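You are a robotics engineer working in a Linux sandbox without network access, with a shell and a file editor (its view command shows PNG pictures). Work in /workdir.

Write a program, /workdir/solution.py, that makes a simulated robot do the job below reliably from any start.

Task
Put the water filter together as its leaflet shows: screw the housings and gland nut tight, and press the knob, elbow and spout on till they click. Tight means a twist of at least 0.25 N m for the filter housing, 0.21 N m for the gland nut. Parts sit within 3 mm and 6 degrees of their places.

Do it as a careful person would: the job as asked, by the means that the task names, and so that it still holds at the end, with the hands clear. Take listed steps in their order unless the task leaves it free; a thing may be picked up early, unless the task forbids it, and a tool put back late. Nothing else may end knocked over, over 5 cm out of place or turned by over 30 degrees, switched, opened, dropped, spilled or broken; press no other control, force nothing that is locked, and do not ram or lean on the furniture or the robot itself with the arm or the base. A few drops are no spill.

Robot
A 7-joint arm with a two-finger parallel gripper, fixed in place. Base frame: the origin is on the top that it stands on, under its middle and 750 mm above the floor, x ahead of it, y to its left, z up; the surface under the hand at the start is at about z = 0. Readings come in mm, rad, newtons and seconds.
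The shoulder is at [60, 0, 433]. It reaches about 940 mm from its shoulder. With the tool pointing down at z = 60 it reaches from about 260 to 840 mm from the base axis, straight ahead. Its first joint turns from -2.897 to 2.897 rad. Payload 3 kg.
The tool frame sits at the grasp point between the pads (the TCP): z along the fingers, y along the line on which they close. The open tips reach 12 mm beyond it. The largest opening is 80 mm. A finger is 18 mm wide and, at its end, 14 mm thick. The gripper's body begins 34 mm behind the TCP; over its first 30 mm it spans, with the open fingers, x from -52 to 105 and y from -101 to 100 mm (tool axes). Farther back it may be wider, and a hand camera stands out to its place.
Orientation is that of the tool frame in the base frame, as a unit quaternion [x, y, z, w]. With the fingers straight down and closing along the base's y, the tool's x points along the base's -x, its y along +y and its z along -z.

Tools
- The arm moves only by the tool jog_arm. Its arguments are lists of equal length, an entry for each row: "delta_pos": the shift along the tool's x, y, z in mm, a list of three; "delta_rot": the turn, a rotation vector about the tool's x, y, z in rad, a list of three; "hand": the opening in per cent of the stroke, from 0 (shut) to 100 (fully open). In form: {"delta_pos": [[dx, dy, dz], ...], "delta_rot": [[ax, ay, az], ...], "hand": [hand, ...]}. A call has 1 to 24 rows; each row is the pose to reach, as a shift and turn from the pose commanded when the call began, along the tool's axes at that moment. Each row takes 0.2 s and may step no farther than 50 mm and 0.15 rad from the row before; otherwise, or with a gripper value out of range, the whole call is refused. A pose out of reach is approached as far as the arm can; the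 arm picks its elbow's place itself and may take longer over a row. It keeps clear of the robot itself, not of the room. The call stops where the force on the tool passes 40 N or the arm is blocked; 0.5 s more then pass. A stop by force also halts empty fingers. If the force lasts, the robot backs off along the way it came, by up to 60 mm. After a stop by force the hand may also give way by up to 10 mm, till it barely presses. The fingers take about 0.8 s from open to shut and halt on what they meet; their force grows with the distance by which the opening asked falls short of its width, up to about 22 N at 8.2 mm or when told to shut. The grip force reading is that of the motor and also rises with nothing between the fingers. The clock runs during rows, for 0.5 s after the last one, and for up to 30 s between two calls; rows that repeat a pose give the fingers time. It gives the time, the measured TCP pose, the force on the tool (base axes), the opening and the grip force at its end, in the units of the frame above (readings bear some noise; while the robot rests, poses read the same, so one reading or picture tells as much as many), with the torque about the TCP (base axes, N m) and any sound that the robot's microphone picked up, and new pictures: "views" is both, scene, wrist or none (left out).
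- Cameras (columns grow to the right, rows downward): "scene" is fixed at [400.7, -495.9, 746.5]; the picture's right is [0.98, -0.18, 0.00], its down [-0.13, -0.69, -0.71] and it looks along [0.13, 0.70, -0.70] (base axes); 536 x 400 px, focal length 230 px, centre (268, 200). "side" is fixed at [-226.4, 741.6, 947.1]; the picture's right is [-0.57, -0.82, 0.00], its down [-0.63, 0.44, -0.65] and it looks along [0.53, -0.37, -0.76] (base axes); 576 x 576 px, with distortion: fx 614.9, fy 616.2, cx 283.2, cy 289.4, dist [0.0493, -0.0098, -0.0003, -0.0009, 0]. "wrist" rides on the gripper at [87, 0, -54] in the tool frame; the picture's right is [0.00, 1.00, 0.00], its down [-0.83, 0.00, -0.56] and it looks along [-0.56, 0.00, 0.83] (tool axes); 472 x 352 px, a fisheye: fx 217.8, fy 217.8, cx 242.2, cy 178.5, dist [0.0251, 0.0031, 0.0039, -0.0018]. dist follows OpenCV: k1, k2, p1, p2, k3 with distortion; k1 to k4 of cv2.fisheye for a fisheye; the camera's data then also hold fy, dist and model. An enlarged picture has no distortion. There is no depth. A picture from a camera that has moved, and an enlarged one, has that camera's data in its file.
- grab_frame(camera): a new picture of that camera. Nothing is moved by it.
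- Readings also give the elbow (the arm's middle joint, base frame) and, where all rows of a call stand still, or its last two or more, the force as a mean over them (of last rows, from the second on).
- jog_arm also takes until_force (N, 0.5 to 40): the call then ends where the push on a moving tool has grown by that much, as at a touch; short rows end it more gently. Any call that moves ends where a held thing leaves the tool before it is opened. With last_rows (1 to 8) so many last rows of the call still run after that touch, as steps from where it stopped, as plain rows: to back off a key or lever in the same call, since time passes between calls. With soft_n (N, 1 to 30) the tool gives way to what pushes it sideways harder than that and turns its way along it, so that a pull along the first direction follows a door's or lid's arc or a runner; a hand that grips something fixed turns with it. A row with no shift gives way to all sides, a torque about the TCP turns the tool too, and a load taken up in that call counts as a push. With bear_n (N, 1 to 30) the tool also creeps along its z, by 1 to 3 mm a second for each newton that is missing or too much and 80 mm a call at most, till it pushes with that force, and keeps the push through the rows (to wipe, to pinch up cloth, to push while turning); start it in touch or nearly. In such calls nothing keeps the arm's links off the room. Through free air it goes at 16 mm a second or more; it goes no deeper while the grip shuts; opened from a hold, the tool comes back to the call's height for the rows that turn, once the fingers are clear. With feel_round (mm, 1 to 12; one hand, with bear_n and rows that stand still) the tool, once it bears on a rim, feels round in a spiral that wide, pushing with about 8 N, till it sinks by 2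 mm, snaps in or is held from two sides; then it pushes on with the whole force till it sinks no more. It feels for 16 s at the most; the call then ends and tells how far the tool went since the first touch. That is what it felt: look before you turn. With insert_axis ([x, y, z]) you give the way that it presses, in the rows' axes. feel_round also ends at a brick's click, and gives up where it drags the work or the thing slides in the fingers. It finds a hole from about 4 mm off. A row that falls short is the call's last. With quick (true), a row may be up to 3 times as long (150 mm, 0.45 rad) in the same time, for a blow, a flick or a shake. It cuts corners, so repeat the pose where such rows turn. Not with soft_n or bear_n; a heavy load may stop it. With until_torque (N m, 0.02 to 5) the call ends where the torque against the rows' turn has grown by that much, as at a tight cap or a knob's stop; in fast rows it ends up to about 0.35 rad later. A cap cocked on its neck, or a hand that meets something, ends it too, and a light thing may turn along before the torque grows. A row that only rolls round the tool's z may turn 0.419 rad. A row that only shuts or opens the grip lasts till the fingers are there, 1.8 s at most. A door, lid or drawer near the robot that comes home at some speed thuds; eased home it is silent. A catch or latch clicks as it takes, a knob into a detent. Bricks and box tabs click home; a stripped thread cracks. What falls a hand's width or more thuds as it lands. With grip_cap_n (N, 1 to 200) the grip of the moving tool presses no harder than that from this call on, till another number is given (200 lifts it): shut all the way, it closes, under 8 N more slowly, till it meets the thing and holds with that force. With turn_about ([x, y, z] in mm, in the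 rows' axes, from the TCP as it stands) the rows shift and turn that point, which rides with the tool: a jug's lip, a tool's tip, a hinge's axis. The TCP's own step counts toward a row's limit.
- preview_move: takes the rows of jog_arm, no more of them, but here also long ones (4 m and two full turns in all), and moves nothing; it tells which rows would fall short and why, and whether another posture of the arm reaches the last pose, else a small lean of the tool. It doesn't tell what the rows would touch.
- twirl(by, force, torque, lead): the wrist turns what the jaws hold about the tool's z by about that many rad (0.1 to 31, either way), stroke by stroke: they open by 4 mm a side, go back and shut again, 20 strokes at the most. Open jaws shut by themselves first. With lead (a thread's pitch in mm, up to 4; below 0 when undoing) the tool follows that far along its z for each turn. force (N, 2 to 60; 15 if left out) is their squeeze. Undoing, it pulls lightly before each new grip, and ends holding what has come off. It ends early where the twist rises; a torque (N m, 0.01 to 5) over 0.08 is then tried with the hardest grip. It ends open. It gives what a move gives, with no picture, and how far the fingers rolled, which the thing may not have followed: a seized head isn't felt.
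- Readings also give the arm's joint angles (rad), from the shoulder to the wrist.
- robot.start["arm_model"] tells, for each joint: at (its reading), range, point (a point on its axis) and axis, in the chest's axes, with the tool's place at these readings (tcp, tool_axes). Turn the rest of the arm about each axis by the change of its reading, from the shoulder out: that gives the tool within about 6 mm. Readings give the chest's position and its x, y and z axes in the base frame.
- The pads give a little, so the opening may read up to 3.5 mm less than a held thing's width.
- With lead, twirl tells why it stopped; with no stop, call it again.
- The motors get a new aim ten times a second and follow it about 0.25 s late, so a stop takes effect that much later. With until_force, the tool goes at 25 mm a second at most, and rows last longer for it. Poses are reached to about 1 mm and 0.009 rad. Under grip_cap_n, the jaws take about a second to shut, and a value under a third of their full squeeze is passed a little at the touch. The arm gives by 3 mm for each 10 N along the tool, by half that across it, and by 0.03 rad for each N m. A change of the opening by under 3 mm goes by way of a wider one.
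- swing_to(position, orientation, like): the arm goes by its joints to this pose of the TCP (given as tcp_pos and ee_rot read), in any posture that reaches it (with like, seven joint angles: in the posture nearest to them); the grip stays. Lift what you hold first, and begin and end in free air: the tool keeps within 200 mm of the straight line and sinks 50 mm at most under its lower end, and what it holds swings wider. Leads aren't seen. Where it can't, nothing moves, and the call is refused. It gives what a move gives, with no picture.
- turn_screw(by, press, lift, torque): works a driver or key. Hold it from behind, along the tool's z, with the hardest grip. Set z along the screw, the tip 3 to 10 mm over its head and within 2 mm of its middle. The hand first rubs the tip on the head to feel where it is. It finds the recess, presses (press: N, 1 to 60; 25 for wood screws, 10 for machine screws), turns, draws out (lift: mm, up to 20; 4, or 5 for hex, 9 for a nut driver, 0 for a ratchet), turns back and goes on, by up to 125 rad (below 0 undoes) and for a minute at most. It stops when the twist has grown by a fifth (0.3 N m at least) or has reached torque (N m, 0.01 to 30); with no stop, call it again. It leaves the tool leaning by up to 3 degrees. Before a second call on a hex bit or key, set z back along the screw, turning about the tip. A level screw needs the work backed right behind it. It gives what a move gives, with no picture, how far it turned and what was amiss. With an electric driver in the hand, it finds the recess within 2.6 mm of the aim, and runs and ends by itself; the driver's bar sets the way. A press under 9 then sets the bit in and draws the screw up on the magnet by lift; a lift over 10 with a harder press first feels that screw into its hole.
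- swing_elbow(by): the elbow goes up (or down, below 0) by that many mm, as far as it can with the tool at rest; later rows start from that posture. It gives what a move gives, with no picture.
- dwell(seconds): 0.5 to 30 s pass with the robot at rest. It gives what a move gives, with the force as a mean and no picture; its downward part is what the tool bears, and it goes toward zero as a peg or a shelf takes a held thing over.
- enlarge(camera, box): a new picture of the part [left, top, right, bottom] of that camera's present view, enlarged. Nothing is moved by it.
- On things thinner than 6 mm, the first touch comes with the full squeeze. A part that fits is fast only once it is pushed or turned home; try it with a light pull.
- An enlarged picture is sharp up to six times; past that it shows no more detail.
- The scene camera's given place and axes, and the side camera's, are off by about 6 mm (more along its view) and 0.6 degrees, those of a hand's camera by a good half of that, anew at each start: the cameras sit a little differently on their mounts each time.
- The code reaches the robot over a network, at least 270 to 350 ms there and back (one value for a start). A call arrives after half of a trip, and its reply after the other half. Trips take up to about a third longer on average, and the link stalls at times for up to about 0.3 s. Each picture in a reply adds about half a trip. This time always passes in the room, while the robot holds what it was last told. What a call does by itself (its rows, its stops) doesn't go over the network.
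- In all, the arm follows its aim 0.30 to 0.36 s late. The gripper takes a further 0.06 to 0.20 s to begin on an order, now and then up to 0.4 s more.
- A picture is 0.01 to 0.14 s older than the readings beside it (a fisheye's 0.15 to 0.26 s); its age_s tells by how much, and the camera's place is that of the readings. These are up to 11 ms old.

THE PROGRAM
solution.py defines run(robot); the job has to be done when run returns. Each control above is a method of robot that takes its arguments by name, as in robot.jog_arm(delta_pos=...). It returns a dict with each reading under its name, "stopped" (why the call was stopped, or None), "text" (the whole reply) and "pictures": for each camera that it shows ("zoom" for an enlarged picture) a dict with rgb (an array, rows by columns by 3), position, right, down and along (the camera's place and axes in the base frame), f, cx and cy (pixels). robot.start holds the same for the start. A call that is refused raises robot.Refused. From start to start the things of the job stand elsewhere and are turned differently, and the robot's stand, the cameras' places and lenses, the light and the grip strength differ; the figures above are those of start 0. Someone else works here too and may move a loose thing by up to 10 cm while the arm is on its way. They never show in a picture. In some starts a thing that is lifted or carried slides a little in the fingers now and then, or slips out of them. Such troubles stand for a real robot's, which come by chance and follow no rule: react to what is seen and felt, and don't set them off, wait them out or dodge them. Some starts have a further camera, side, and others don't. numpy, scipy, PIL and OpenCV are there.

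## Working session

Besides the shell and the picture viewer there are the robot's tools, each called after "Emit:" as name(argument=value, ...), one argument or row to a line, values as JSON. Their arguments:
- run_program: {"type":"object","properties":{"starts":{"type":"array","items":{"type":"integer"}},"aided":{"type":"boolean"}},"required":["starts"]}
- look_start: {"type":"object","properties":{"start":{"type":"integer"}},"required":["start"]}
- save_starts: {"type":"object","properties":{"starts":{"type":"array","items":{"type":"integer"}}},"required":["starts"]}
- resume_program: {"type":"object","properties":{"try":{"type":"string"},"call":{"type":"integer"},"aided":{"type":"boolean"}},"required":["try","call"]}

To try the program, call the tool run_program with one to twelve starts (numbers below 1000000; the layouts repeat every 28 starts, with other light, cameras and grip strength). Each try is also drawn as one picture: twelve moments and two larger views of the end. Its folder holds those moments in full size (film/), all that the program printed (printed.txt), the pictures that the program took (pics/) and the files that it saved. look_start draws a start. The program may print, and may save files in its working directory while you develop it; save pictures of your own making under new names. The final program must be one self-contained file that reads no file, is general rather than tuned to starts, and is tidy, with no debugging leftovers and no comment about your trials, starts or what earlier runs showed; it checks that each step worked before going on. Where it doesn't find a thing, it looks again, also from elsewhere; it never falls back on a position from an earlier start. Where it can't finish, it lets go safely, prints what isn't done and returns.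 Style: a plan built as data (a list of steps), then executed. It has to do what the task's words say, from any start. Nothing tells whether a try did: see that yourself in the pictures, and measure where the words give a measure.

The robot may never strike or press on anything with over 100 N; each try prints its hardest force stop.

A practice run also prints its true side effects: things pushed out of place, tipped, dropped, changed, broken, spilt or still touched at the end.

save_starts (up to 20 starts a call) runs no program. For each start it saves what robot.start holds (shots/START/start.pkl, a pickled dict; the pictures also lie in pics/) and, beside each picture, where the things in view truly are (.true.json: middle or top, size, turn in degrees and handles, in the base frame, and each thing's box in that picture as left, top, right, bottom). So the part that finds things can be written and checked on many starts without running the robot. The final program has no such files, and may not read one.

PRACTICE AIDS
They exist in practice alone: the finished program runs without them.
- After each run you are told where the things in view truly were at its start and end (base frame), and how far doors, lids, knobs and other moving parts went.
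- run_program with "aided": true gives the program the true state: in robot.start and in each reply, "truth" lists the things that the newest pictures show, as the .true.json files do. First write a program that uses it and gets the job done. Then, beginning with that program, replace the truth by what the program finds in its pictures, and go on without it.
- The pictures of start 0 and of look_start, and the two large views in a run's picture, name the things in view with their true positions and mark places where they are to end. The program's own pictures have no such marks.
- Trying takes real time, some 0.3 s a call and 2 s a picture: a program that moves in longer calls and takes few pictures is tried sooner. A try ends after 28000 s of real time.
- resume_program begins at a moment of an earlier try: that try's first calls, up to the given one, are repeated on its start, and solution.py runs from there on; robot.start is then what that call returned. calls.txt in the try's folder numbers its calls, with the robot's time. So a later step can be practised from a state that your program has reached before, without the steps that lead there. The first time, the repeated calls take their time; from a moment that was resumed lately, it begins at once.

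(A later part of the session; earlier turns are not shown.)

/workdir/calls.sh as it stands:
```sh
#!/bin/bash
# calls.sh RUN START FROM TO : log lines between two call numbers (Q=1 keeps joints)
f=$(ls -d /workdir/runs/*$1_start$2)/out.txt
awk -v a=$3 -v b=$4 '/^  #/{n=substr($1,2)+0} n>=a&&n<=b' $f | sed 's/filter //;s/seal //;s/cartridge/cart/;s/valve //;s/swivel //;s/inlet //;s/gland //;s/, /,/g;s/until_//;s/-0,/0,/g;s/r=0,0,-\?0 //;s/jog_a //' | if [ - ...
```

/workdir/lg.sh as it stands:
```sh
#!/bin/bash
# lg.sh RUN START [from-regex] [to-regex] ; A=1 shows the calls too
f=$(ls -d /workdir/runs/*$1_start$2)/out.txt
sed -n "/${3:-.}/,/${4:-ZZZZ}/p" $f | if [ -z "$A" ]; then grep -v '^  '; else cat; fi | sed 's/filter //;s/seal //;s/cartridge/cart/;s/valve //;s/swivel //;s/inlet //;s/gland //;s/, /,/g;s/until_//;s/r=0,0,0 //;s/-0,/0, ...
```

```bash
cd /workdir
for s in 12 3 9 4 10 15 21 0 16 24 19 6; do echo -n "$s: "; ./lg.sh 033 $s | grep -E "^STEP|^END" | sed 's/STEP //;s/ cpu.*//;s/ t[0-9]*$//' | tr '\n' ';' | sed 's/ring /r/g;s/housing /h/g;s/white cart/c1/;s/black cart/c2/;s/orange cart/c3/'| cut -c1-900; echo; done
```

```text
12: r1 #50;r2 #70;r3 #89;c1 #108;c2 #127;c3 #146;h1 #165;h2 #219;h3 #271;spindle #357;nut #384;knob #510;elbow #538;END;

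3: r1 #46;r2 #67;r3 #87;c1 #107;c2 #126;c3 #144;h1 #163;h2 #215;h3 #272;spindle #328;nut #352;knob #469;elbow #573;END;

9: r1 #47;r2 #68;r3 #87;c1 #182;c2 #201;c3 #220;h1 #240;h2 #298;h3 #385;spindle #465;nut #492;knob #623;elbow #664;spout #886;END;

4: r1 #49;r2 #69;r3 #89;c1 #109;c2 #360;c3 #379;h1 #398;h2 #475;h3 #534;spindle #590;nut #620;knob #892;elbow #986;END;

10: r1 #48;r2 #71;r3 #91;c1 #110;c2 #131;c3 #150;h1 #170;h2 #224;h3 #278;spindle #330;nut #362;knob #622;elbow #649;spout #852;END;

15: r1 #52;r2 #73;r3 #92;c1 #111;c2 #134;c3 #154;h1 #174;h2 #233;h3 #288;spindle #346;nut #383;knob #519;elbow #547;spout #642;END;

21: r1 #49;r2 #68;r3 #87;c1 #106;c2 #126;c3 #145;h1 #165;h2 #226;h3 #289;spindle #349;nut #376;knob #465;elbow #494;spout #613;END;

0: r1 #50;r2 #74;r3 #94;c1 #117;c2 #136;c3 #155;h1 #183;h2 #241;h3 #300;spindle #359;nut #462;knob #670;elbow #701;END;

16: r1 #48;r2 #68;r3 #93;c1 #113;c2 #132;c3 #151;h1 #170;h2 #223;h3 #275;spindle #331;nut #358;knob #466;elbow #498;spout #548;END;

24: r1 #53;r2 #72;r3 #93;c1 #112;c2 #135;c3 #154;h1 #174;h2 #260;END;

19: r1 #47;r2 #68;r3 #87;c1 #106;c2 #125;c3 #152;h1 #177;h2 #230;h3 #352;spindle #596;nut #622;knob #822;END;

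6: r1 #52;r2 #70;r3 #90;c1 #109;c2 #130;c3 #148;h1 #172;h2 #256;h3 #310;spindle #368;nut #404;knob #597;elbow #662;spout #691;END;
```

```bash
cd /workdir; for s in 12 3 9 4 10 15 21 0 16 24 19 6; do echo "== $s"; ./lg.sh 033 $s | grep -E "^TIGHT" | cut -c1-150; done
```

```text
== 12
TIGHT after 3.04 turns,twists [0.07,0.02,0.05,0.05,0.03,0.05,-0.37,0.35,0.47,0.49]
TIGHT after 3.02 turns,twists [0.03,0.01,0.03,0.03,0.02,0.04,-0.42,0.62]
TIGHT after 3.04 turns,twists [0.01,0.04,0.05,0.05,0.03,0.06,-0.2,0.21,0.5,0.56]
TIGHT after 3.07 turns,twists [0.03,0.02,0.03,0.03,0.01,-0.03,0.03,-0.03,-0.01,0.01,0.08,-0.32,0.43,0.56]
== 3
TIGHT after 3.02 turns,twists [0.03,0.0,0.03,0.02,0.03,0.04,-0.44,0.64]
TIGHT after 3.07 turns,twists [0.04,0.05,0.06,0.06,0.07,0.01,-0.21,0.32,0.39,0.33,0.25,0.52,0.57]
TIGHT after 3.06 turns,twists [0.04,0.05,0.06,0.06,0.08,0.03,-0.22,0.19,0.38,0.34,0.46,0.57]
TIGHT after 3.25 turns,twists [0.12,0.3,0.34,0.37,0.23,0.23,0.17,0.13,0.16,0.02,0.14,0.29,0.4,0.38]
== 9
TIGHT after 3.06 turns,twists [0.03,0.0,0.03,0.03,0.04,0.08,0.04,-0.26,0.27,0.41,0.34,0.44,0.21,0.64]
TIGHT after 3.17 turns,twists [-0.02,-0.04,-0.52,0.48,0.31,0.5,0.35,0.12,0.4,0.21,0.25,0.12,0.17,0.67]
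TIGHT after 3.07 turns,twists [0.0,-0.04,0.01,0.05,0.06,0.03,0.07,0.06,0.05,0.05,-0.07,-0.56,0.56,0.65]
TIGHT after 3.14 turns,twists [0.0,0.05,0.03,-0.2,-0.08,0.42,0.33,0.32,0.27,0.26,0.24,0.03,0.13,0.31]
== 4
TIGHT after 3.03 turns,twists [0.04,0.06,0.05,0.04,0.01,-0.02,0.02,0.07,0.06,0.02,-0.02,-0.42,0.54,0.57]
TIGHT after 3.08 turns,twists [0.02,0.02,-0.04,0.05,-0.04,-0.07,-0.08,-0.23,0.22,0.35,0.41,0.4,0.55,0.65]
TIGHT after 3.10 turns,twists [-0.07,-0.07,-0.05,-0.09,-0.07,-0.11,-0.08,-0.04,-0.12,-0.09,-0.05,-0.44,0.58,0.64]
TIGHT after 3.31 turns,twists [0.25,0.14,0.24,0.32,0.29,0.14,0.24,0.16,0.23,0.27,0.31,0.26,0.09,0.3]
== 10
TIGHT after 3.04 turns,twists [0.04,0.02,0.03,-0.07,-0.08,-0.09,-0.07,0.09,-0.08,-0.01,-0.06,-0.41,0.48,0.64]
TIGHT after 3.05 turns,twists [0.0,0.06,0.07,-0.12,0.1,0.13,-0.01,0.07,-0.05,0.03,0.06,-0.41,0.57,0.7]
TIGHT after 3.03 turns,twists [0.04,-0.07,-0.07,0.03,0.03,0.11,0.04,0.11,-0.08,-0.02,0.04,-0.4,0.55,0.5]
TIGHT after 3.04 turns,twists [0.04,0.01,0.06,-0.02,0.02,0.08,0.02,0.05,0.06,0.02,0.0,0.32,0.39,0.4]
== 15
TIGHT after 3.10 turns,twists [0.0,0.04,0.04,0.0,-0.03,-0.07,0.08,0.24,-0.03,0.35,0.36,0.07,0.35,0.69]
TIGHT after 3.12 turns,twists [-0.07,0.04,0.1,-0.07,-0.11,0.07,0.05,0.08,0.07,-0.07,0.02,-0.52,0.58,0.47]
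TIGHT after 3.10 turns,twists [-0.06,0.08,-0.06,0.07,0.01,-0.06,0.01,-0.3,0.38,0.48,0.34,0.3,0.36,0.73]
TIGHT after 3.13 turns,twists [0.17,0.18,0.25,0.3,0.25,0.09,0.15,0.19,0.12,-0.12,0.18,0.36,0.41,0.4]
== 21
TIGHT after 3.09 turns,twists [-0.04,0.02,-0.01,-0.06,-0.01,-0.2,0.28,0.38,0.14,0.23,-0.03,0.49,0.32,0.64]
TIGHT after 3.10 turns,twists [-0.07,-0.04,0.0,0.0,-0.14,0.27,0.41,0.19,0.35,0.24,0.28,0.45,0.53,0.59]
TIGHT after 3.08 turns,twists [-0.03,0.05,0.07,0.04,0.05,-0.38,0.44,0.43,0.35,0.34,0.27,0.31,0.2,0.53]
TIGHT after 3.29 turns,twists [0.11,-0.2,0.36,0.37,0.32,0.3,0.32,0.14,0.21,0.19,0.1,-0.01,0.19,0.29]
== 0
TIGHT after 3.06 turns,twists [0.05,0.06,0.04,0.03,0.04,0.04,-0.15,0.22,0.23,0.18,0.1,0.46,0.6]
TIGHT after 3.09 turns,twists [0.07,0.06,0.02,0.02,0.03,-0.29,0.48,0.45,0.4,0.37,0.41,0.29,0.29,0.5]
TIGHT after 3.07 turns,twists [-0.01,0.05,0.0,-0.07,-0.01,0.04,-0.12,0.19,0.27,0.11,0.08,0.44,0.53,0.46]
TIGHT after 4.01 turns,twists [0.04,-0.1,-0.06,0.1,0.28,0.3,0.29,0.17,0.13,0.02,0.11,0.33,0.26,0.27]
== 16
TIGHT after 3.03 turns,twists [0.04,0.03,0.02,0.04,0.05,0.04,-0.48,0.48,0.64]
TIGHT after 3.03 turns,twists [0.05,0.04,0.03,0.04,0.06,0.07,-0.31,0.62]
TIGHT after 3.05 turns,twists [0.02,0.03,0.06,0.06,0.05,0.0,-0.11,0.15,0.31,0.38,0.66]
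TIGHT after 3.58 turns,twists [0.11,0.12,0.13,0.28,0.22,0.27,0.18,0.17,0.13,0.09,0.27,0.37,0.36,0.28]
== 24
TIGHT after 3.15 turns,twists [0.0,0.04,0.04,0.15,-0.28,0.3,0.4,0.43,0.56,0.41,0.35,0.02,0.23,0.41]
== 19
TIGHT after 3.03 turns,twists [-0.01,0.02,0.06,0.02,-0.01,0.06,0.03,-0.03,0.0,0.06,0.06,-0.53,0.5,0.67]
TIGHT after 3.12 turns,twists [-0.07,0.1,-0.09,0.08,0.12,0.02,0.01,0.08,0.0,0.09,0.11,-0.38,0.53,0.61]
TIGHT after 3.08 turns,twists [0.0,0.06,-0.05,-0.02,0.09,-0.03,-0.09,0.0,-0.1,-0.22,0.53,0.2,0.59,0.73]
TIGHT after 3.04 turns,twists [0.03,0.04,0.02,0.07,0.04,0.04,0.05,0.02,0.03,0.23,0.17,0.25,0.26,0.55]
== 6
TIGHT after 3.07 turns,twists [-0.05,0.0,0.04,0.03,-0.07,0.03,-0.26,0.27,0.52,0.41,0.55,0.29,0.54,0.5]
TIGHT after 3.04 turns,twists [0.0,-0.02,0.08,-0.02,0.01,0.0,-0.05,-0.07,0.06,-0.1,-0.4,0.44,0.18,0.69]
TIGHT after 3.10 turns,twists [-0.06,0.14,-0.01,-0.11,-0.01,0.06,0.06,0.1,0.31,0.31,0.49,0.43,0.49,0.57]
TIGHT after 3.03 turns,twists [0.01,0.03,0.04,0.01,0.02,0.05,0.03,0.26,0.22,0.37,0.42,0.34,0.3,0.45]
```

```bash
cd /workdir; ./lg.sh 033 24 "STEP filter housing 1" | cut -c1-170 | head -70
```

```text
STEP housing 1 #174 t355 cpu 46
PREP housing 1 at (126.7,297.5,0.0 y-0 t0.0) err [-0.3,-0.5,0.0] tilt 0 cost 20 lean 15 w54.6 to base cpu 3
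CONF #180 housing 1 True s1.00 moved 0.2 (126.6,297.4,0.0 y110 t0.0) err [-0.4,-0.6,0.0] tilt 0
CONF #183 housing 1 True s1.00 moved 0.1 (126.6,297.4,0.0 y110 t0.0) err [-0.4,-0.6,0.0] tilt 0
GRIP housing 1 True gap 53.9 of 54.6 force 43.6
LOCA #189 base  s0.44 by [-1.4 -2.1] 0.09 riders [-0.5,-0.9,-0.0] [-0.8,-0.9,0.0] [-1.1,-0.9,0.0]
SIGHT #189 housing 1 foot moved [0. 0. 0.] turned [0. 0. 0.] err [-0.3,0.0,0.0] tilt 0 (before err [-0.3,0.0,0.0] tilt 0) base moved [-1.4 -2.1] goal (264.5,59.1,45.3 y80
LOWER housing 1 True calls 3 d [-1.3  0.8 -0.8] err [-0.6,-0.1,-0.5] tilt 0
LOCA #195 base  s0.41 by [0.5 0.9] 0.11 riders [-0.3,0.0,-0.0] [-0.4,0.0,0.0] [-0.5,0.0,0.0]
CONF #195 housing 1 True s1.00 moved 0.3 (264.5,59.8,45.3 y-90 t0.0) err [-0.5,-0.2,0.3] tilt 0
STROKES (0,6,0.8)
MOVED #232 white cart [265.0,60.0,91.0] -> [267.0,62.0,91.0] tilt 0 tcp [265.  62. 143.]
MOVED #232 ring [265.0,60.0,34.0] -> [267.0,62.0,34.0] tilt 0 tcp [265.  62. 143.]
MOVED #232 black cart [265.0,-22.0,91.0] -> [267.0,-20.0,91.0] tilt 0 tcp [265.  62. 143.]
MOVED #236 ring [265.0,-22.0,34.0] -> [267.0,-19.0,34.0] tilt 0 tcp [265.  62. 141.]
MOVED #238 ring [265.0,-104.0,34.0] -> [266.0,-101.0,34.0] tilt 0 tcp [264.  63. 141.]
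MOVED #238 orange cart [265.0,-103.0,91.0] -> [266.0,-100.0,91.0] tilt 0 tcp [264.  63. 141.]
MOVED #240 white cart [267.0,62.0,91.0] -> [271.0,63.0,91.0] tilt 0 tcp [266.  63. 141.]
MOVED #240 ring [267.0,62.0,34.0] -> [270.0,63.0,34.0] tilt 0 tcp [266.  63. 141.]
MOVED #240 black cart [267.0,-20.0,91.0] -> [269.0,-18.0,91.0] tilt 0 tcp [266.  63. 141.]
MOVED #242 ring [267.0,-19.0,34.0] -> [270.0,-18.0,34.0] tilt 0 tcp [266.  63. 140.]
MOVED #246 ring [270.0,63.0,34.0] -> [273.0,64.0,34.0] tilt 0 tcp [265.  63. 140.]
MOVED #255 white cart [271.0,63.0,91.0] -> [274.0,64.0,91.0] tilt 0 tcp [265.  61. 140.]
MOVED #255 orange cart [266.0,-100.0,91.0] -> [269.0,-99.0,91.0] tilt 0 tcp [265.  61. 140.]
MOVED #256 black cart [269.0,-18.0,91.0] -> [272.0,-17.0,91.0] tilt 0 tcp [265.  61. 140.]
TIGHT after 3.15 turns,twists [0.0,0.04,0.04,0.15,-0.28,0.3,0.4,0.43,0.56,0.41,0.35,0.02,0.23,0.41]
LOCA #260 base  s0.29 by [3.  1.8] -0.49 riders [-5.4,-3.2,-0.0] [-3.2,-3.2,0.0] [-1.0,-2.2,0.0]
STEP housing 2 #260 t650 cpu 50
PREP housing 2 at (381.7,323.3,0.0 y-0 t0.0) err [-0.3,0.3,0.0] tilt 0 cost 24 lean 15 w54.6 to base cpu 3
CONF #268 housing 2 True s1.00 moved 0.3 (381.3,323.3,0.0 y30 t0.0) err [-0.7,0.3,0.0] tilt 0
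CONF #271 housing 2 True s1.00 moved 0.2 (381.2,323.4,0.0 y30 t0.0) err [-0.8,0.4,0.0] tilt 0
GRIP housing 2 True gap 54.1 of 54.6 force 43.3
PRINT housing 2: the filter housing 2 could not be carried to its place
SIGHT #279 housing 2 foot moved [0. 0. 0.] turned [0. 0. 0.] err [-0.9,0.7,-0.1] tilt 1 (before err [-0.9,0.7,-0.1] tilt 1) base moved [0. 0.] goal (264.0,231.0,0.0 y0 t0
LOWER housing 2 True calls 2 d [0.1 0.1 0.1] err [-0.8,0.1,0.1] tilt 1
MOVED #286 housing [305.0,-27.0,220.0] -> [264.0,230.0,60.0] tilt 0 tcp [464. 186. 256.]
LOCA #293 base {'widely': True} s0.71 by [3.2 3. ] -1.42 riders [0.3,-0.3,-0.0] [0.5,-0.3,0.0] [0.7,0.8,0.0]
LOCA #299 board {'widely': True} s0.67 by [-0.3  1.4] 0.54 riders 
SRCH #307 housing 2 True s0.76 (263.8,230.0,-0.0 y0 t0.0) err [-0.2,0.0,0.0] tilt 0 views 2 cpu 1.7
PREP housing 2 at (263.8,230.0,-0.0 y0 t0.0) err [-0.2,0.0,0.0] tilt 0 cost 22 lean 15 w54.6 to base cpu 6
CONF #313 housing 2 True s1.00 moved 0.6 (263.9,230.6,-0.0 y-20 t0.0) err [-0.1,0.6,0.0] tilt 0
CONF #316 housing 2 True s1.00 moved 0.2 (263.9,230.8,-0.0 y-20 t0.0) err [-0.1,0.8,0.0] tilt 0
GRIP housing 2 True gap 54.2 of 54.6 force 43.0
PRINT housing 2: the filter housing 2 could not be carried to its place
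SIGHT #324 housing 2 foot moved [0. 0. 0.] turned [0. 0. 0.] err [-0.9,-0.2,-0.6] tilt 0 (before err [-0.9,-0.2,-0.6] tilt 0) base moved [0. 0.] goal (264.0,231.0,0.0 y0 
LOWER housing 2 True calls 2 d [-1.  1.  0.] err [-0.8,-0.2,0.0] tilt 0
MOVED #331 housing [305.0,-14.0,221.0] -> [264.0,232.0,60.0] tilt 0 tcp [553. 194. 314.]
LOCA #337 base {'widely': True} s0.71 by [0.  0.1] -0.00 riders [0.4,-0.2,-0.0] [0.5,-0.2,0.0] [0.7,0.9,0.0]
LOCA #343 board {'widely': True} s0.67 by [0.2 0.2] -0.00 riders 
SRCH #350 housing 2 True s0.77 (263.3,231.8,0.0 y0 t0.0) err [-0.7,-0.2,0.0] tilt 0 views 2 cpu 1.4
PREP housing 2 at (263.3,231.8,0.0 y0 t0.0) err [-0.7,-0.2,0.0] tilt 0 cost 24 lean 15 w54.6 to base cpu 6
CONF #356 housing 2 True s1.00 moved 0.4 (263.2,232.2,0.0 y-0 t0.0) err [-0.8,0.2,0.0] tilt 0
CONF #359 housing 2 True s1.00 moved 0.2 (263.1,232.4,0.0 y-0 t0.0) err [-0.9,0.4,0.0] tilt 0
GRIP housing 2 True gap 54.3 of 54.6 force 42.8
PRINT housing 2: the filter housing 2 could not be carried to its place
SIGHT #367 housing 2 foot moved [0. 0. 0.] turned [0. 0. 0.] err [-0.5,0.3,-0.6] tilt 0 (before err [-0.5,0.3,-0.6] tilt 0) base moved [0. 0.] goal (264.0,231.0,0.0 y0 t0
LOWER housing 2 True calls 2 d [-1.   1.7 -0.7] err [-0.9,0.4,-0.7] tilt 0
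MOVED #374 housing [304.0,-34.0,227.0] -> [264.0,232.0,60.0] tilt 0 tcp [517.  61. 335.]
LOCA #380 base {'widely': True} s0.71 by [0.  0.1] 0.02 riders [0.4,-0.1,-0.0] [0.6,-0.1,-0.0] [0.8,0.9,0.0]
LOCA #386 board {'widely': True} s0.67 by [-0.1  0. ] -0.01 riders 
SRCH #393 housing 2 True s0.76 (263.6,232.2,0.0 y-0 t0.0) err [-0.4,0.2,0.0] tilt 0 views 2 cpu 1.1
PREP housing 2 at (263.6,232.2,0.0 y-0 t0.0) err [-0.4,0.2,0.0] tilt 0 cost 22 lean 15 w54.6 to base cpu 4
CONF #399 housing 2 True s1.00 moved 0.5 (263.5,232.6,0.0 y-10 t0.0) err [-0.4,0.6,0.0] tilt 0
CONF #402 housing 2 True s1.00 moved 0.1 (263.6,232.7,0.0 y-10 t0.0) err [-0.4,0.7,0.0] tilt 0
GRIP housing 2 True gap 53.5 of 54.6 force 42.8
PRINT housing 2: the filter housing 2 could not be carried to its place
SIGHT #410 housing 2 foot moved [0. 0. 0.] turned [0. 0. 0.] err [-0.0,0.7,-0.3] tilt 0 (before err [-0.0,0.7,-0.3] tilt 0) base moved [0. 0.] goal (264.0,231.0,0.0 y0 t0
LOWER housing 2 True calls 2 d [-1.  -0.4 -0.4] err [-1.0,0.3,-0.4] tilt 0
PRINT Stopped: the housing 2 has been tried 4 times
PRINT Not done: housing 2,screw it tight
```

```bash
cd /workdir; ./lg.sh 033 9 "STEP seal ring 3" "STEP white" | cut -c1-170 | head -40;  ./lg.sh 033 4 "STEP white" "STEP black" | cut -c1-170 | head -40
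```

```text
STEP ring 3 #87 t178 cpu 37
PREP ring 3 at (209.9,-284.0,18.0 y-84 t0.0) err [-1.1,0.0,-0.0] tilt 0 cost 8 lean 0 w55 to base cpu 0
CONF #93 ring 3 True s1.00 moved 0.7 (210.4,-283.4,18.0 y-114 t0.0) err [-0.6,0.6,-0.0] tilt 0
CONF #96 ring 3 True s1.00 moved 0.1 (210.4,-283.3,18.0 y-114 t0.0) err [-0.6,0.7,-0.0] tilt 0
GRIP ring 3 True gap 53.2 of 55 force 40.0
LOCA #102 base  s0.42 by [ 0.6 -0. ] 0.11 riders [-0.6,0.5,-0.0] [0.7,0.5,-0.0]
SIGHT #102 ring 3 foot moved [0. 0. 0.] turned [0. 0. 0.] err [-0.0,-0.3,-0.7] tilt 1 (before err [-0.0,-0.3,-0.7] tilt 1) base moved [ 0.6 -0. ] goal (264.9,-3.5,36.0 y-
LOWER ring 3 False calls 72 d [ 5.4  5.9 12.2] err [0.3,0.4,-0.8] tilt 2
LOCA #177 base  s0.42 by [-0.3  0.1] -0.01 riders [-0.9,0.6,-0.0] [0.3,0.6,-0.0]
SIGHT #177 ring 3 foot moved [0. 0. 0.] turned [0. 0. 0.] err [0.3,0.2,-1.1] tilt 2 (before err [0.3,0.2,-1.1] tilt 2) base moved [-0.3  0.1] goal (264.6,-3.4,36.0 y-130 
LOWER ring 3 True calls 2 d [ 1.  -0.  -1.3] err [0.6,-0.4,-1.3] tilt 2
LOCA #182 base  s0.63 by [0.5 0.1] -0.12 riders [-0.2,0.7,-0.0] [0.9,0.7,-0.0]
CONF #182 ring 3 True s1.00 moved 0.8 (265.4,-2.7,32.0 y-90 t0.0) err [0.4,1.3,-0.0] tilt 0
STEP white cart #182 t345 cpu 39
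STEP white cart #109 t225 cpu 39
PREP white cart at (523.4,-16.0,0.0 y0 t0.0) err [-0.6,-0.0,-0.5] tilt 0 cost 8 lean 0 w33.6 to base cpu 0
CONF #114 white cart True s1.00 moved 0.8 (523.7,-16.8,-0.0 y100 t0.0) err [-0.3,-0.8,-0.5] tilt 0
CONF #117 white cart True s1.00 moved 0.3 (523.5,-16.8,-0.0 y100 t0.0) err [-0.5,-0.8,-0.5] tilt 0
GRIP white cart True gap 32.3 of 33.6 force 26.4
LOCA #123 base  s0.59 by [0.3 0.5] -0.01 riders [0.5,-0.3,-0.0] [0.5,-0.2,-0.0] [0.5,-0.2,-0.0]
SIGHT #123 white cart foot moved [0. 0. 0.] turned [0. 0. 0.] err [1.2,0.3,7.6] tilt 0 (before err [1.2,0.3,7.6] tilt 0) base moved [0.3 0.5] goal (371.5,-4.3,48.5 y-135 
LOWER white cart False calls 70 d [-0.4  1.8 10.2] err [0.7,0.6,7.2] tilt 1
LOCA #196 base  s0.60 by [ 0.1 -0. ] 0.01 riders [0.6,-0.3,-0.0] [0.6,-0.3,-0.0] [0.6,-0.2,-0.0]
SIGHT #196 white cart foot moved [0. 0. 0.] turned [0. 0. 0.] err [0.7,0.3,7.1] tilt 1 (before err [0.7,0.3,7.1] tilt 1) base moved [ 0.1 -0. ] goal (371.6,-4.3,48.5 y-13
LOWER white cart False calls 108 d [4.1 4.8 7.5] err [2.8,2.2,6.5] tilt 4
PRINT white cart: the white cartridge would not go on
SIGHT #309 white cart foot moved [0. 0. 0.] turned [0. 0. 0.] err [-1.9,-2.7,7.3] tilt 5 (before err [-1.9,-2.7,7.3] tilt 5) base moved [0. 0.] goal (523.4,-16.0,0.0 y60 
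LOWER white cart True calls 2 d [2.1 1.1 8. ] err [-2.0,-3.4,6.5] tilt 5
LOCA #321 base {'widely': True} s0.75 by [-1.1 -0.6] 0.01 riders [-0.5,-0.9,-0.0] [-0.5,-0.9,-0.0] [-0.5,-0.9,-0.0]
LOCA #327 board {'widely': True} s0.64 by [-0.6  0.7] 0.04 riders 
SRCH #334 white cart True s0.76 (528.0,-10.7,-0.0 y-0 t0.0) err [0.0,-0.7,-0.5] tilt 0 views 2 cpu 1.9
PREP white cart at (528.0,-10.7,-0.0 y-0 t0.0) err [0.0,-0.7,-0.5] tilt 0 cost 7 lean 0 w33.6 to base cpu 0
CONF #338 white cart True s1.00 moved 0.2 (527.9,-10.9,-0.0 y110 t0.0) err [-0.1,-0.9,-0.5] tilt 0
CONF #341 white cart True s1.00 moved 0.1 (527.8,-10.8,-0.0 y110 t0.0) err [-0.2,-0.8,-0.5] tilt 0
GRIP white cart True gap 33.3 of 33.6 force 26.7
LOCA #348 base  s0.70 by [0.7 0.6] 0.18 riders [-0.0,-0.1,-0.0] [0.2,-0.2,-0.0] [0.4,-0.4,-0.0]
SIGHT #348 white cart foot moved [0. 0. 0.] turned [0. 0. 0.] err [-0.8,0.8,0.4] tilt 0 (before err [-0.8,0.8,0.4] tilt 0) base moved [0.7 0.6] goal (371.0,-4.1,48.5 y-45
LOWER white cart True calls 9 d [-0.6  0.6 -0.3] err [-0.8,0.6,-0.3] tilt 0
LOCA #360 base  s0.70 by [-0.  -0.1] -0.01 riders [-0.0,-0.2,-0.0] [0.2,-0.3,-0.0] [0.3,-0.5,-0.0]
CONF #360 white cart True s1.00 moved 0.4 (370.7,-3.9,48.5 y-135 t0.0) err [-0.3,0.1,-0.0] tilt 0
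STEP black cart #360 t683 cpu 54
```

```bash
cd /workdir; ./calls.sh 033 24 271 279 | cut -c1-260; echo; ./calls.sh 033 24 228 250| cut -c1-170; echo; ./calls.sh 033 9 102 112 | cut -c1-170
```

```text
  #272 n=1 d=0,0,0 h=0.0 grip_cap_n=200 > t678 p 381.6,323.4,104.2 F -0.1,-1.2,-0.1 M 0.04,0,-0.01 g 54.1  
GRIP housing 2 True gap 54.1 of 54.6 force 43.3
  #273 n=6 d=-6.5,0,-24.2 h=0.0 force=12 > t681 p 381.3,322.9,128.8 F 0.5,0.1,-0.4 M 0.02,0,-0.02 g 54.1  
  #274 n=4 d=-12.9,0,-48.3 h=0.0 > t682 p 381.2,323.3,178.9 F 0,0.2,-1.5 M 0,0.02,-0.03 g 54.1  
  #275 n=24 d=226,-258.9,-143.7 r=0.437,-0.051,1.856 h=0.0 > t688 p 299.7,-33,261.2 F -0.5,0.7,-1.1 M 0,-0.01,0.01 g 54.1  ["out of reach,approached as far as the arm can: row 24 (row 24: the arm woul
  #276 n=4 d=18.5,-28.9,-2.8 r=0.058,-0.01,-0.156 h=0.0 > t690 p 299.9,-27.2,263.5 F -0.2,-0.2,-1.2 M 0,0.01,0.02 g 54.1  ["out of reach,approached as far as the arm can: row 3 (row 3: the arm would m
PRINT housing 2: the filter housing 2 could not be carried to its place
  #277 n=18 d=277.6,5.5,26.9 r=-0.257,0.097,-1.342 h=0.0 > t695 p 264.9,230.8,164 F 0.2,0.1,-1.2 M -0.01,0.03,-0.03 g 54.1  
  #278 n=5 d=10.6,0,39.6 h=0.0 force=5 > t698 p 264.5,230.7,123.1 F 0.1,0.5,-0.2 M 0,0.01,0 g 54.1  
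SIGHT #279 housing 2 foot moved [0. 0. 0.] turned [0. 0. 0.] err [-0.9,0.7,-0.1] tilt 1 (before err [-0.9,0.7,-0.1] tilt 1) base moved [0. 0.] goal (264.0,231.0,0.0 y0 t0.0)

  #228 n=11 d=0,0,1 r=0,0,0.8 h=0.0 torque=0.35 > t546 p 264.3,61.1,143.6 F -4.8,5.2,10.9 M -0.06,-0.05,-0.06 g 53.7  
  #229 n=11 d=0,0,-0.6 r=0,0,-0.8 h=0.0 grip_cap_n=16 > t552 p 264.4,60.2,143.7 F 0.5,-0.2,-1.1 M -0.08,-0.18,0.01 g 54.0  
  #230 n=11 d=0,0,1 r=0,0,0.8 h=0.0 torque=0.35 > t555 p 264.4,61.3,143 F -2.2,4,0.8 M 0.04,-0.02,0.06 g 53.7  
  #231 n=11 d=0,0,-0.6 r=0,0,-0.8 h=0.0 grip_cap_n=16 > t561 p 264.4,60.2,143.2 F -9.4,2.3,17.6 M 0.04,0.14,-0.01 g 54.1  
  #232 n=11 d=0,0,1 r=0,0,0.8 h=0.0 torque=0.35 > t564 p 265.3,61.6,142.8 F -1.2,2.3,3.5 M 0.05,0.12,-0.03 g 53.7  
MOVED #232 white cart [265.0,60.0,91.0] -> [267.0,62.0,91.0] tilt 0 tcp [265.  62. 143.]
MOVED #232 ring [265.0,60.0,34.0] -> [267.0,62.0,34.0] tilt 0 tcp [265.  62. 143.]
MOVED #232 black cart [265.0,-22.0,91.0] -> [267.0,-20.0,91.0] tilt 0 tcp [265.  62. 143.]
  #233 n=11 d=0,0,-0.6 r=0,0,-0.8 h=0.0 grip_cap_n=16 > t569 p 265,59.9,143.3 F 6.7,-0.5,-0.3 M -0.04,-0.29,0.01 g 53.7  
  #234 n=11 d=0,0,1 r=0,0,0.8 h=0.0 torque=0.35 > t573 p 264.9,61.7,142.4 F -1.2,4.7,4.4 M -0.29,-0.11,0.01 g 53.5  
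  #235 n=11 d=0,0,-0.6 r=0,0,-0.8 h=0.0 grip_cap_n=16 > t578 p 264.8,59.6,142.1 F 3.2,-0.9,-7.4 M 0.07,0.03,0.03 g 53.6  
  #236 n=11 d=0,0,1 r=0,0,0.8 h=0.0 torque=0.35 > t581 p 264.8,62.3,141.4 F -2.9,6.8,1.3 M 0.35,-0.02,0.01 g 53.6  
MOVED #236 ring [265.0,-22.0,34.0] -> [267.0,-19.0,34.0] tilt 0 tcp [265.  62. 141.]
  #237 n=11 d=0,0,-0.6 r=0,0,-0.8 h=0.0 grip_cap_n=16 > t586 p 265.2,59.4,141.6 F 4.5,-0.6,5.2 M -0.17,-0.23,-0.03 g 53.6  
  #238 n=11 d=0,0,0.9 r=0,0,0.8 h=0.0 torque=0.35 > t590 p 264.4,62.7,141 F -2.6,6.9,-0.1 M -0.45,0.03,0.03 g 53.6  
MOVED #238 ring [265.0,-104.0,34.0] -> [266.0,-101.0,34.0] tilt 0 tcp [264.  63. 141.]
MOVED #238 orange cart [265.0,-103.0,91.0] -> [266.0,-100.0,91.0] tilt 0 tcp [264.  63. 141.]
  #239 n=11 d=0,0,-0.6 r=0,0,-0.8 h=0.0 grip_cap_n=16 > t596 p 264.7,59.7,141.5 F 3.9,-4.3,0.5 M 0.23,0.04,-0.02 g 53.6  
  #240 n=11 d=0,0,1 r=0,0,0.8 h=0.0 torque=0.35 > t599 p 265.7,62.8,141 F -2.5,10.3,2.3 M 0.13,-0.08,0 g 53.6  
MOVED #240 white cart [267.0,62.0,91.0] -> [271.0,63.0,91.0] tilt 0 tcp [266.  63. 141.]
MOVED #240 ring [267.0,62.0,34.0] -> [270.0,63.0,34.0] tilt 0 tcp [266.  63. 141.]
MOVED #240 black cart [267.0,-20.0,91.0] -> [269.0,-18.0,91.0] tilt 0 tcp [266.  63. 141.]
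  #241 n=11 d=0,0,-0.6 r=0,0,-0.8 h=0.0 grip_cap_n=16 > t604 p 265.8,58.4,140.9 F 6.9,-3.4,-0.2 M -0.03,-0.21,-0.03 g 53.6  
  #242 n=11 d=0,0,1 r=0,0,0.8 h=0.0 torque=0.35 > t608 p 266.1,63.3,140.2 F 1.5,10.5,0.3 M 0.26,0.03,0.04 g 53.6  
MOVED #242 ring [267.0,-19.0,34.0] -> [270.0,-18.0,34.0] tilt 0 tcp [266.  63. 140.]
  #243 n=11 d=0,0,-0.6 r=0,0,-0.8 h=0.0 grip_cap_n=16 > t613 p 266.5,58.3,140.9 F 4.7,-6.9,-1.3 M 0,-0.21,-0.05 g 53.6  
  #244 n=11 d=0,0,1 r=0,0,0.8 h=0.0 torque=0.35 > t616 p 265.7,63,140.1 F -4.4,11.3,5.4 M 0.43,0.02,0.04 g 53.6  
  #245 n=11 d=0,0,-0.6 r=0,0,-0.8 h=0.0 grip_cap_n=16 > t622 p 266.5,57.9,140.8 F 11.6,-6.4,3.2 M -0.05,-0.22,-0.07 g 53.6  
  #246 n=11 d=0,0,1 r=0,0,0.8 h=0.0 torque=0.35 > t625 p 265.2,63.1,139.9 F -2.2,9.3,-0.3 M -0.19,-0.08,0.15 g 53.6  
MOVED #246 ring [270.0,63.0,34.0] -> [273.0,64.0,34.0] tilt 0 tcp [265.  63. 140.]
  #247 n=11 d=0,0,-0.6 r=0,0,-0.8 h=0.0 grip_cap_n=16 > t631 p 267.2,57.9,140.4 F 10.7,-7,8.1 M -0.01,0.12,-0.1 g 53.6  
  #248 n=11 d=0,0,0.9 r=0,0,0.8 h=0.0 torque=0.35 > t633 p 266.5,59.1,139.4 F -2.9,0.9,9.6 M 0.18,0.03,-0.28 g 53.6 row 4: the torque grew by the amount asked; the comman
  #249 n=2 d=0.7,1.9,-0 r=-0.004,0.001,0.05 h=0.0 > t634 p 266.2,60,139.6 F 7.8,-3.6,4.1 M 0.14,0.24,0.3 g 53.6  
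  #250 n=2 d=0,0,-0 r=0,0,0.05 h=0.0 > t635 p 266,60.1,139.4 F 8.4,-0.9,-0.3 M -0.13,-0.06,0.4 g 53.9  

  #103 n=2 d=0.5,0.6,7 r=0,0,-0.002 h=0.0 > t208 p 265,-4.4,87 F 1,-0.7,0.2 M 0,0.02,-0.02 g 53.2  
  #104 n=17 d=0.1,0,41 h=0.0 force=4 > t211 p 264.3,-3.7,55.5 F -0.6,-0.1,0.7 M 0,0.04,-0.01 g 53.2 row 15: TOUCH 
  #105 n=3 d=1.6,0,-3.5 h=0.0 force=7 > t213 p 265.9,-3.2,58.4 F 0.9,-0.3,0.2 M 0.03,0,-0.01 g 53.2  
  #106 n=6 d=0.1,0,13.5 h=0.0 force=4 > t214 p 265.5,-2.6,57 F 0.1,0.4,0.5 M -0.01,-0.02,0 g 53.2 row 3: TOUCH 
  #107 n=3 d=-3.2,0,-3.5 h=0.0 force=7 > t216 p 263.4,-5.9,60.5 F 0.2,-1,-0.4 M 0,0,-0.01 g 53.2  
  #108 n=7 d=0.1,0,15 h=0.0 force=4 > t218 p 263.6,-4.9,56 F 0.3,0.8,0.1 M -0.03,-0.02,-0.02 g 53.2 row 4: TOUCH 
  #109 n=3 d=2.4,-1.4,-3.5 h=0.0 force=7 > t219 p 263.8,-2,59.9 F 0.2,-0.9,0.7 M -0.04,-0.02,-0.01 g 53.2  
  #110 n=6 d=0.1,0,14 h=0.0 force=4 > t221 p 264.2,-2.6,57.3 F 0.6,-1.1,0 M -0.02,0.01,0.04 g 53.2 row 3: TOUCH 
  #111 n=3 d=0,2.7,-3.5 h=0.0 force=7 > t222 p 266.6,-4,61.5 F -0.3,0.1,0.8 M 0,0.01,0 g 53.2  
  #112 n=7 d=0.1,0,15.3 h=0.0 force=4 > t224 p 266.3,-4.4,56.5 F -0.4,-0.1,-0.8 M -0.01,0.01,-0.01 g 53.2 row 5: TOUCH 
```

```bash
cd /workdir; grep -h "out of reach" runs/033_start*/out.txt | sed 's/.*\["//;s/.*\[.//' | sed 's/row [0-9]*/row N/g' | cut -c1-200 | sort | uniq -c | sort -rn | head; grep -c "out of reach" runs/033_start*/out.txt; grep -c REFUSED runs/033_start*/out.txt; Q=1 W=400 ./calls.sh 033 24 275 276
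```

```text
      1 out of reach, approached as far as the arm can: row N (row N: the arm would meet the robot's body; short by 9.0 mm and 0.052 rad)"]
      1 out of reach, approached as far as the arm can: row N (row N: the arm would meet the robot's body; short by 8.0 mm and 0.035 rad)", 'stops so far: 2, the hardest at 40 N']
      1 out of reach, approached as far as the arm can: row N (row N: the arm would meet the robot's body; short by 8.0 mm and 0.017 rad)", 'stops so far: 2, the hardest at 40 N']
      1 out of reach, approached as far as the arm can: row N (row N: the arm would meet the robot's body; short by 6.0 mm and 0.017 rad)"]
      1 out of reach, approached as far as the arm can: row N (row N: the arm would meet the robot's body; short by 5.0 mm and 0.017 rad)"]
      1 out of reach, approached as far as the arm can: row N (row N: the arm would meet the robot's body; short by 4.0 mm and 0.017 rad)"]
      1 out of reach, approached as far as the arm can: row N (row N: the arm would meet the robot's body; short by 20.0 mm and 0.07 rad)", 'stops so far: 2, the hardest at 40 N']
      1 out of reach, approached as far as the arm can: row N (row N: the arm would meet the robot's body; short by 18.0 mm and 0.017 rad)"]
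      1 out of reach, approached as far as the arm can: row N (row N: the arm would meet the robot's body; short by 16.0 mm and 0.087 rad)"]
      1 out of reach, approached as far as the arm can: row N (row N: the arm would meet the robot's body; short by 16.0 mm and 0.07 rad)"]
runs/033_start0/out.txt:1
runs/033_start10/out.txt:0
runs/033_start12/out.txt:0
runs/033_start15/out.txt:0
runs/033_start16/out.txt:0
runs/033_start19/out.txt:8
runs/033_start21/out.txt:0
runs/033_start24/out.txt:8
runs/033_start3/out.txt:0
runs/033_start4/out.txt:1
runs/033_start6/out.txt:0
runs/033_start9/out.txt:0
runs/033_start0/out.txt:0
runs/033_start10/out.txt:0
runs/033_start12/out.txt:0
runs/033_start15/out.txt:0
runs/033_start16/out.txt:0
runs/033_start19/out.txt:0
runs/033_start21/out.txt:0
runs/033_start24/out.txt:0
runs/033_start3/out.txt:2
runs/033_start4/out.txt:0
runs/033_start6/out.txt:0
runs/033_start9/out.txt:0
  #275 n=24 d=226,-258.9,-143.7 r=0.437,-0.051,1.856 h=0.0 > t688 p 299.7,-33,261.2 F -0.5,0.7,-1.1 M 0,-0.01,0.01 g 54.1 q 1.87,0.56,-2.08,2.83,-2.47,-0.5,-2.57  ["out of reach,approached as far as the arm can: row 24 (row 24: the arm would meet the robot's body; short by 12.0 mm and 0.035 rad)"]
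  #276 n=4 d=18.5,-28.9,-2.8 r=0.058,-0.01,-0.156 h=0.0 > t690 p 299.9,-27.2,263.5 F -0.2,-0.2,-1.2 M 0,0.01,0.02 g 54.1 q 1.96,0.58,-2.11,2.85,-2.49,-0.47,-2.5  ["out of reach,approached as far as the arm can: row 3 (row 3: the arm would meet the robot's body; short by 16.0 mm and 0.087 rad)"]
PRINT housing 2: the filter housing 2 could not be carried to its place
```

```bash
cd /workdir; ./lg.sh 033 19 "STEP filter housing 2" "STEP gland" | grep -v "^LOCA\|^CONF\|^MOVED" | cut -c1-150 | head -60
```

```text
STEP housing 2 #230 t550 cpu 46
PREP housing 2 at (378.8,285.4,-0.0 y-0 t0.0) err [0.8,-0.6,0.0] tilt 0 cost 18 lean 15 w54.6 to base cpu 5
GRIP housing 2 True gap 53.7 of 54.6 force 42.4
PRINT housing 2: the filter housing 2 could not be carried to its place
SIGHT #249 housing 2 foot moved [0. 0. 0.] turned [0. 0. 0.] err [0.8,0.2,-0.1] tilt 0 (before err [0.8,0.2,-0.1] tilt 0) base moved [0. 0.] goal (378
LOWER housing 2 True calls 2 d [ 2.9  0.8 -0. ] err [0.6,0.2,-0.0] tilt 0
SRCH #274 housing 2 True s0.74 (381.6,285.7,0.0 y60 t0.0) err [0.6,-0.3,0.0] tilt 0 views 2 cpu 1.2
PREP housing 2 at (381.6,285.7,0.0 y60 t0.0) err [0.6,-0.3,0.0] tilt 0 cost 19 lean 15 w54.6 to base cpu 3
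GRIP housing 2 True gap 53.9 of 54.6 force 42.0
SIGHT #288 housing 2 foot moved [0. 0. 0.] turned [0. 0. 0.] err [0.2,0.4,0.7] tilt 0 (before err [0.2,0.4,0.7] tilt 0) base moved [-0.5 -0.2] goal (2
LOWER housing 2 True calls 3 d [-2.4  0.8 -1.1] err [-1.0,-0.5,-0.8] tilt 0
STROKES (0,6,0.8)
TIGHT after 3.12 turns,twists [-0.07,0.1,-0.09,0.08,0.12,0.02,0.01,0.08,0.0,0.09,0.11,-0.38,0.53,0.61]
STEP housing 3 #352 t936 cpu 83
PREP housing 3 at (392.9,181.7,-0.0 y0 t0.0) err [-0.1,-0.3,0.0] tilt 0 cost 26 lean 15 w54.6 to base cpu 5
GRIP housing 3 True gap 53.3 of 54.6 force 41.8
PRINT housing 3: the filter housing 3 could not be carried to its place
SIGHT #369 housing 3 foot moved [0. 0. 0.] turned [0. 0. 0.] err [0.0,0.4,0.0] tilt 0 (before err [0.0,0.4,0.0] tilt 0) base moved [0. 0.] goal (378.8
LOWER housing 3 True calls 2 d [ 1.5  0.1 -0.1] err [0.1,0.5,-0.1] tilt 0
SRCH #397 housing 3 True s0.74 (380.6,284.6,-0.0 y-0 t0.0) err [0.6,-0.4,0.0] tilt 0 views 2 cpu 1.2
PREP housing 3 at (380.6,284.6,-0.0 y-0 t0.0) err [0.6,-0.4,0.0] tilt 0 cost 21 lean 15 w54.6 to base cpu 3
GRIP housing 3 True gap 54.1 of 54.6 force 41.8
PRINT housing 3: the filter housing 3 could not be carried to its place
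SIGHT #412 housing 3 foot moved [0. 0. 0.] turned [0. 0. 0.] err [-0.3,-0.1,0.1] tilt 0 (before err [-0.3,-0.1,0.1] tilt 0) base moved [0. 0.] goal (1
LOWER housing 3 True calls 2 d [ 0.5  1.  -0. ] err [0.3,0.2,-0.0] tilt 0
SRCH #439 housing 3 True s0.74 (143.2,265.5,0.0 y30 t0.0) err [0.2,-0.5,0.0] tilt 0 views 2 cpu 1.6
PREP housing 3 at (143.2,265.5,0.0 y30 t0.0) err [0.2,-0.5,0.0] tilt 0 cost 21 lean 15 w54.6 to base cpu 10
GRIP housing 3 True gap 54.0 of 54.6 force 41.7
PRINT housing 3: the filter housing 3 could not be carried to its place
SRCH #478 housing 3 False s0.00 (277.6,-1.9,155.9 y110 t1.3) err [7.4,-80.4,119.9] tilt 0 views 2 cpu 0.6
SRCH #484 housing 3 True s0.64 (292.9,8.4,72.6 y-69 t114.7) err [-0.5,-1.0,-1.4] tilt 116 views 2 cpu 1.6
SRCH #491 housing 3 True s0.64 (292.6,10.9,72.6 y-70 t114.7) err [-0.6,0.3,-1.4] tilt 116 views 2 cpu 2.5
PREP housing 3 at (292.6,10.9,72.6 y-70 t114.7) err [-0.6,0.3,-1.4] tilt 116 cost 43 lean 90 w52.8 to table cpu 2
GRIP housing 3 True gap 50.9 of 52.8 force 42.1
SIGHT #505 housing 3 foot moved [0. 0. 0.] turned [0. 0. 0.] err [0.6,1.3,-1.2] tilt 91 (before err [0.6,1.3,-1.2] tilt 91) base moved [0. 0.] goal (3
LOWER housing 3 True calls 2 d [-0.4  0.8 -0.8] err [0.4,1.1,-1.2] tilt 91
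SRCH #515 housing 3 True s0.74 (341.6,236.4,27.6 y144 t90.0) err [0.9,-0.1,-0.4] tilt 90 views 2 cpu 1.6
PREP housing 3 at (341.6,236.4,27.6 y144 t90.0) err [0.9,-0.1,-0.4] tilt 90 cost 15 lean 45 w54.6 to base cpu 1
GRIP housing 3 True gap 53.6 of 54.6 force 41.6
SIGHT #529 housing 3 foot moved [0. 0. 0.] turned [0. 0. 0.] err [0.4,-0.6,-0.7] tilt 0 (before err [0.4,-0.6,-0.7] tilt 0) base moved [ 0.9 -0.7] goa
LOWER housing 3 True calls 3 d [-1.   0.4 -0.5] err [0.6,-0.3,-0.2] tilt 0
STROKES (0,6,0.8)
TIGHT after 3.08 turns,twists [0.0,0.06,-0.05,-0.02,0.09,-0.03,-0.09,0.0,-0.1,-0.22,0.53,0.2,0.59,0.73]
STEP spindle #596 t1581 cpu 171
SRCH #604 spindle True s0.83 (114.6,-276.9,-0.0 y0 t0.0) err [0.6,0.1,-0.0] tilt 0 views 2 cpu 0.4
PREP spindle at (114.6,-276.9,-0.0 y0 t0.0) err [0.6,0.1,-0.0] tilt 0 cost 11 lean 0 w7 to base cpu 0
GRIP spindle True gap 6.0 of 7 force 41.7
SIGHT #617 spindle foot moved [0. 0. 0.] turned [0. 0. 0.] err [0.8,1.1,-0.4] tilt 0 (before err [0.8,1.1,-0.4] tilt 0) base moved [0.3 0.1] goal (241
LOWER spindle True calls 2 d [0.4 0.1 0.1] err [0.8,0.7,0.1] tilt 0
STEP nut #622 t1629 cpu 173
```

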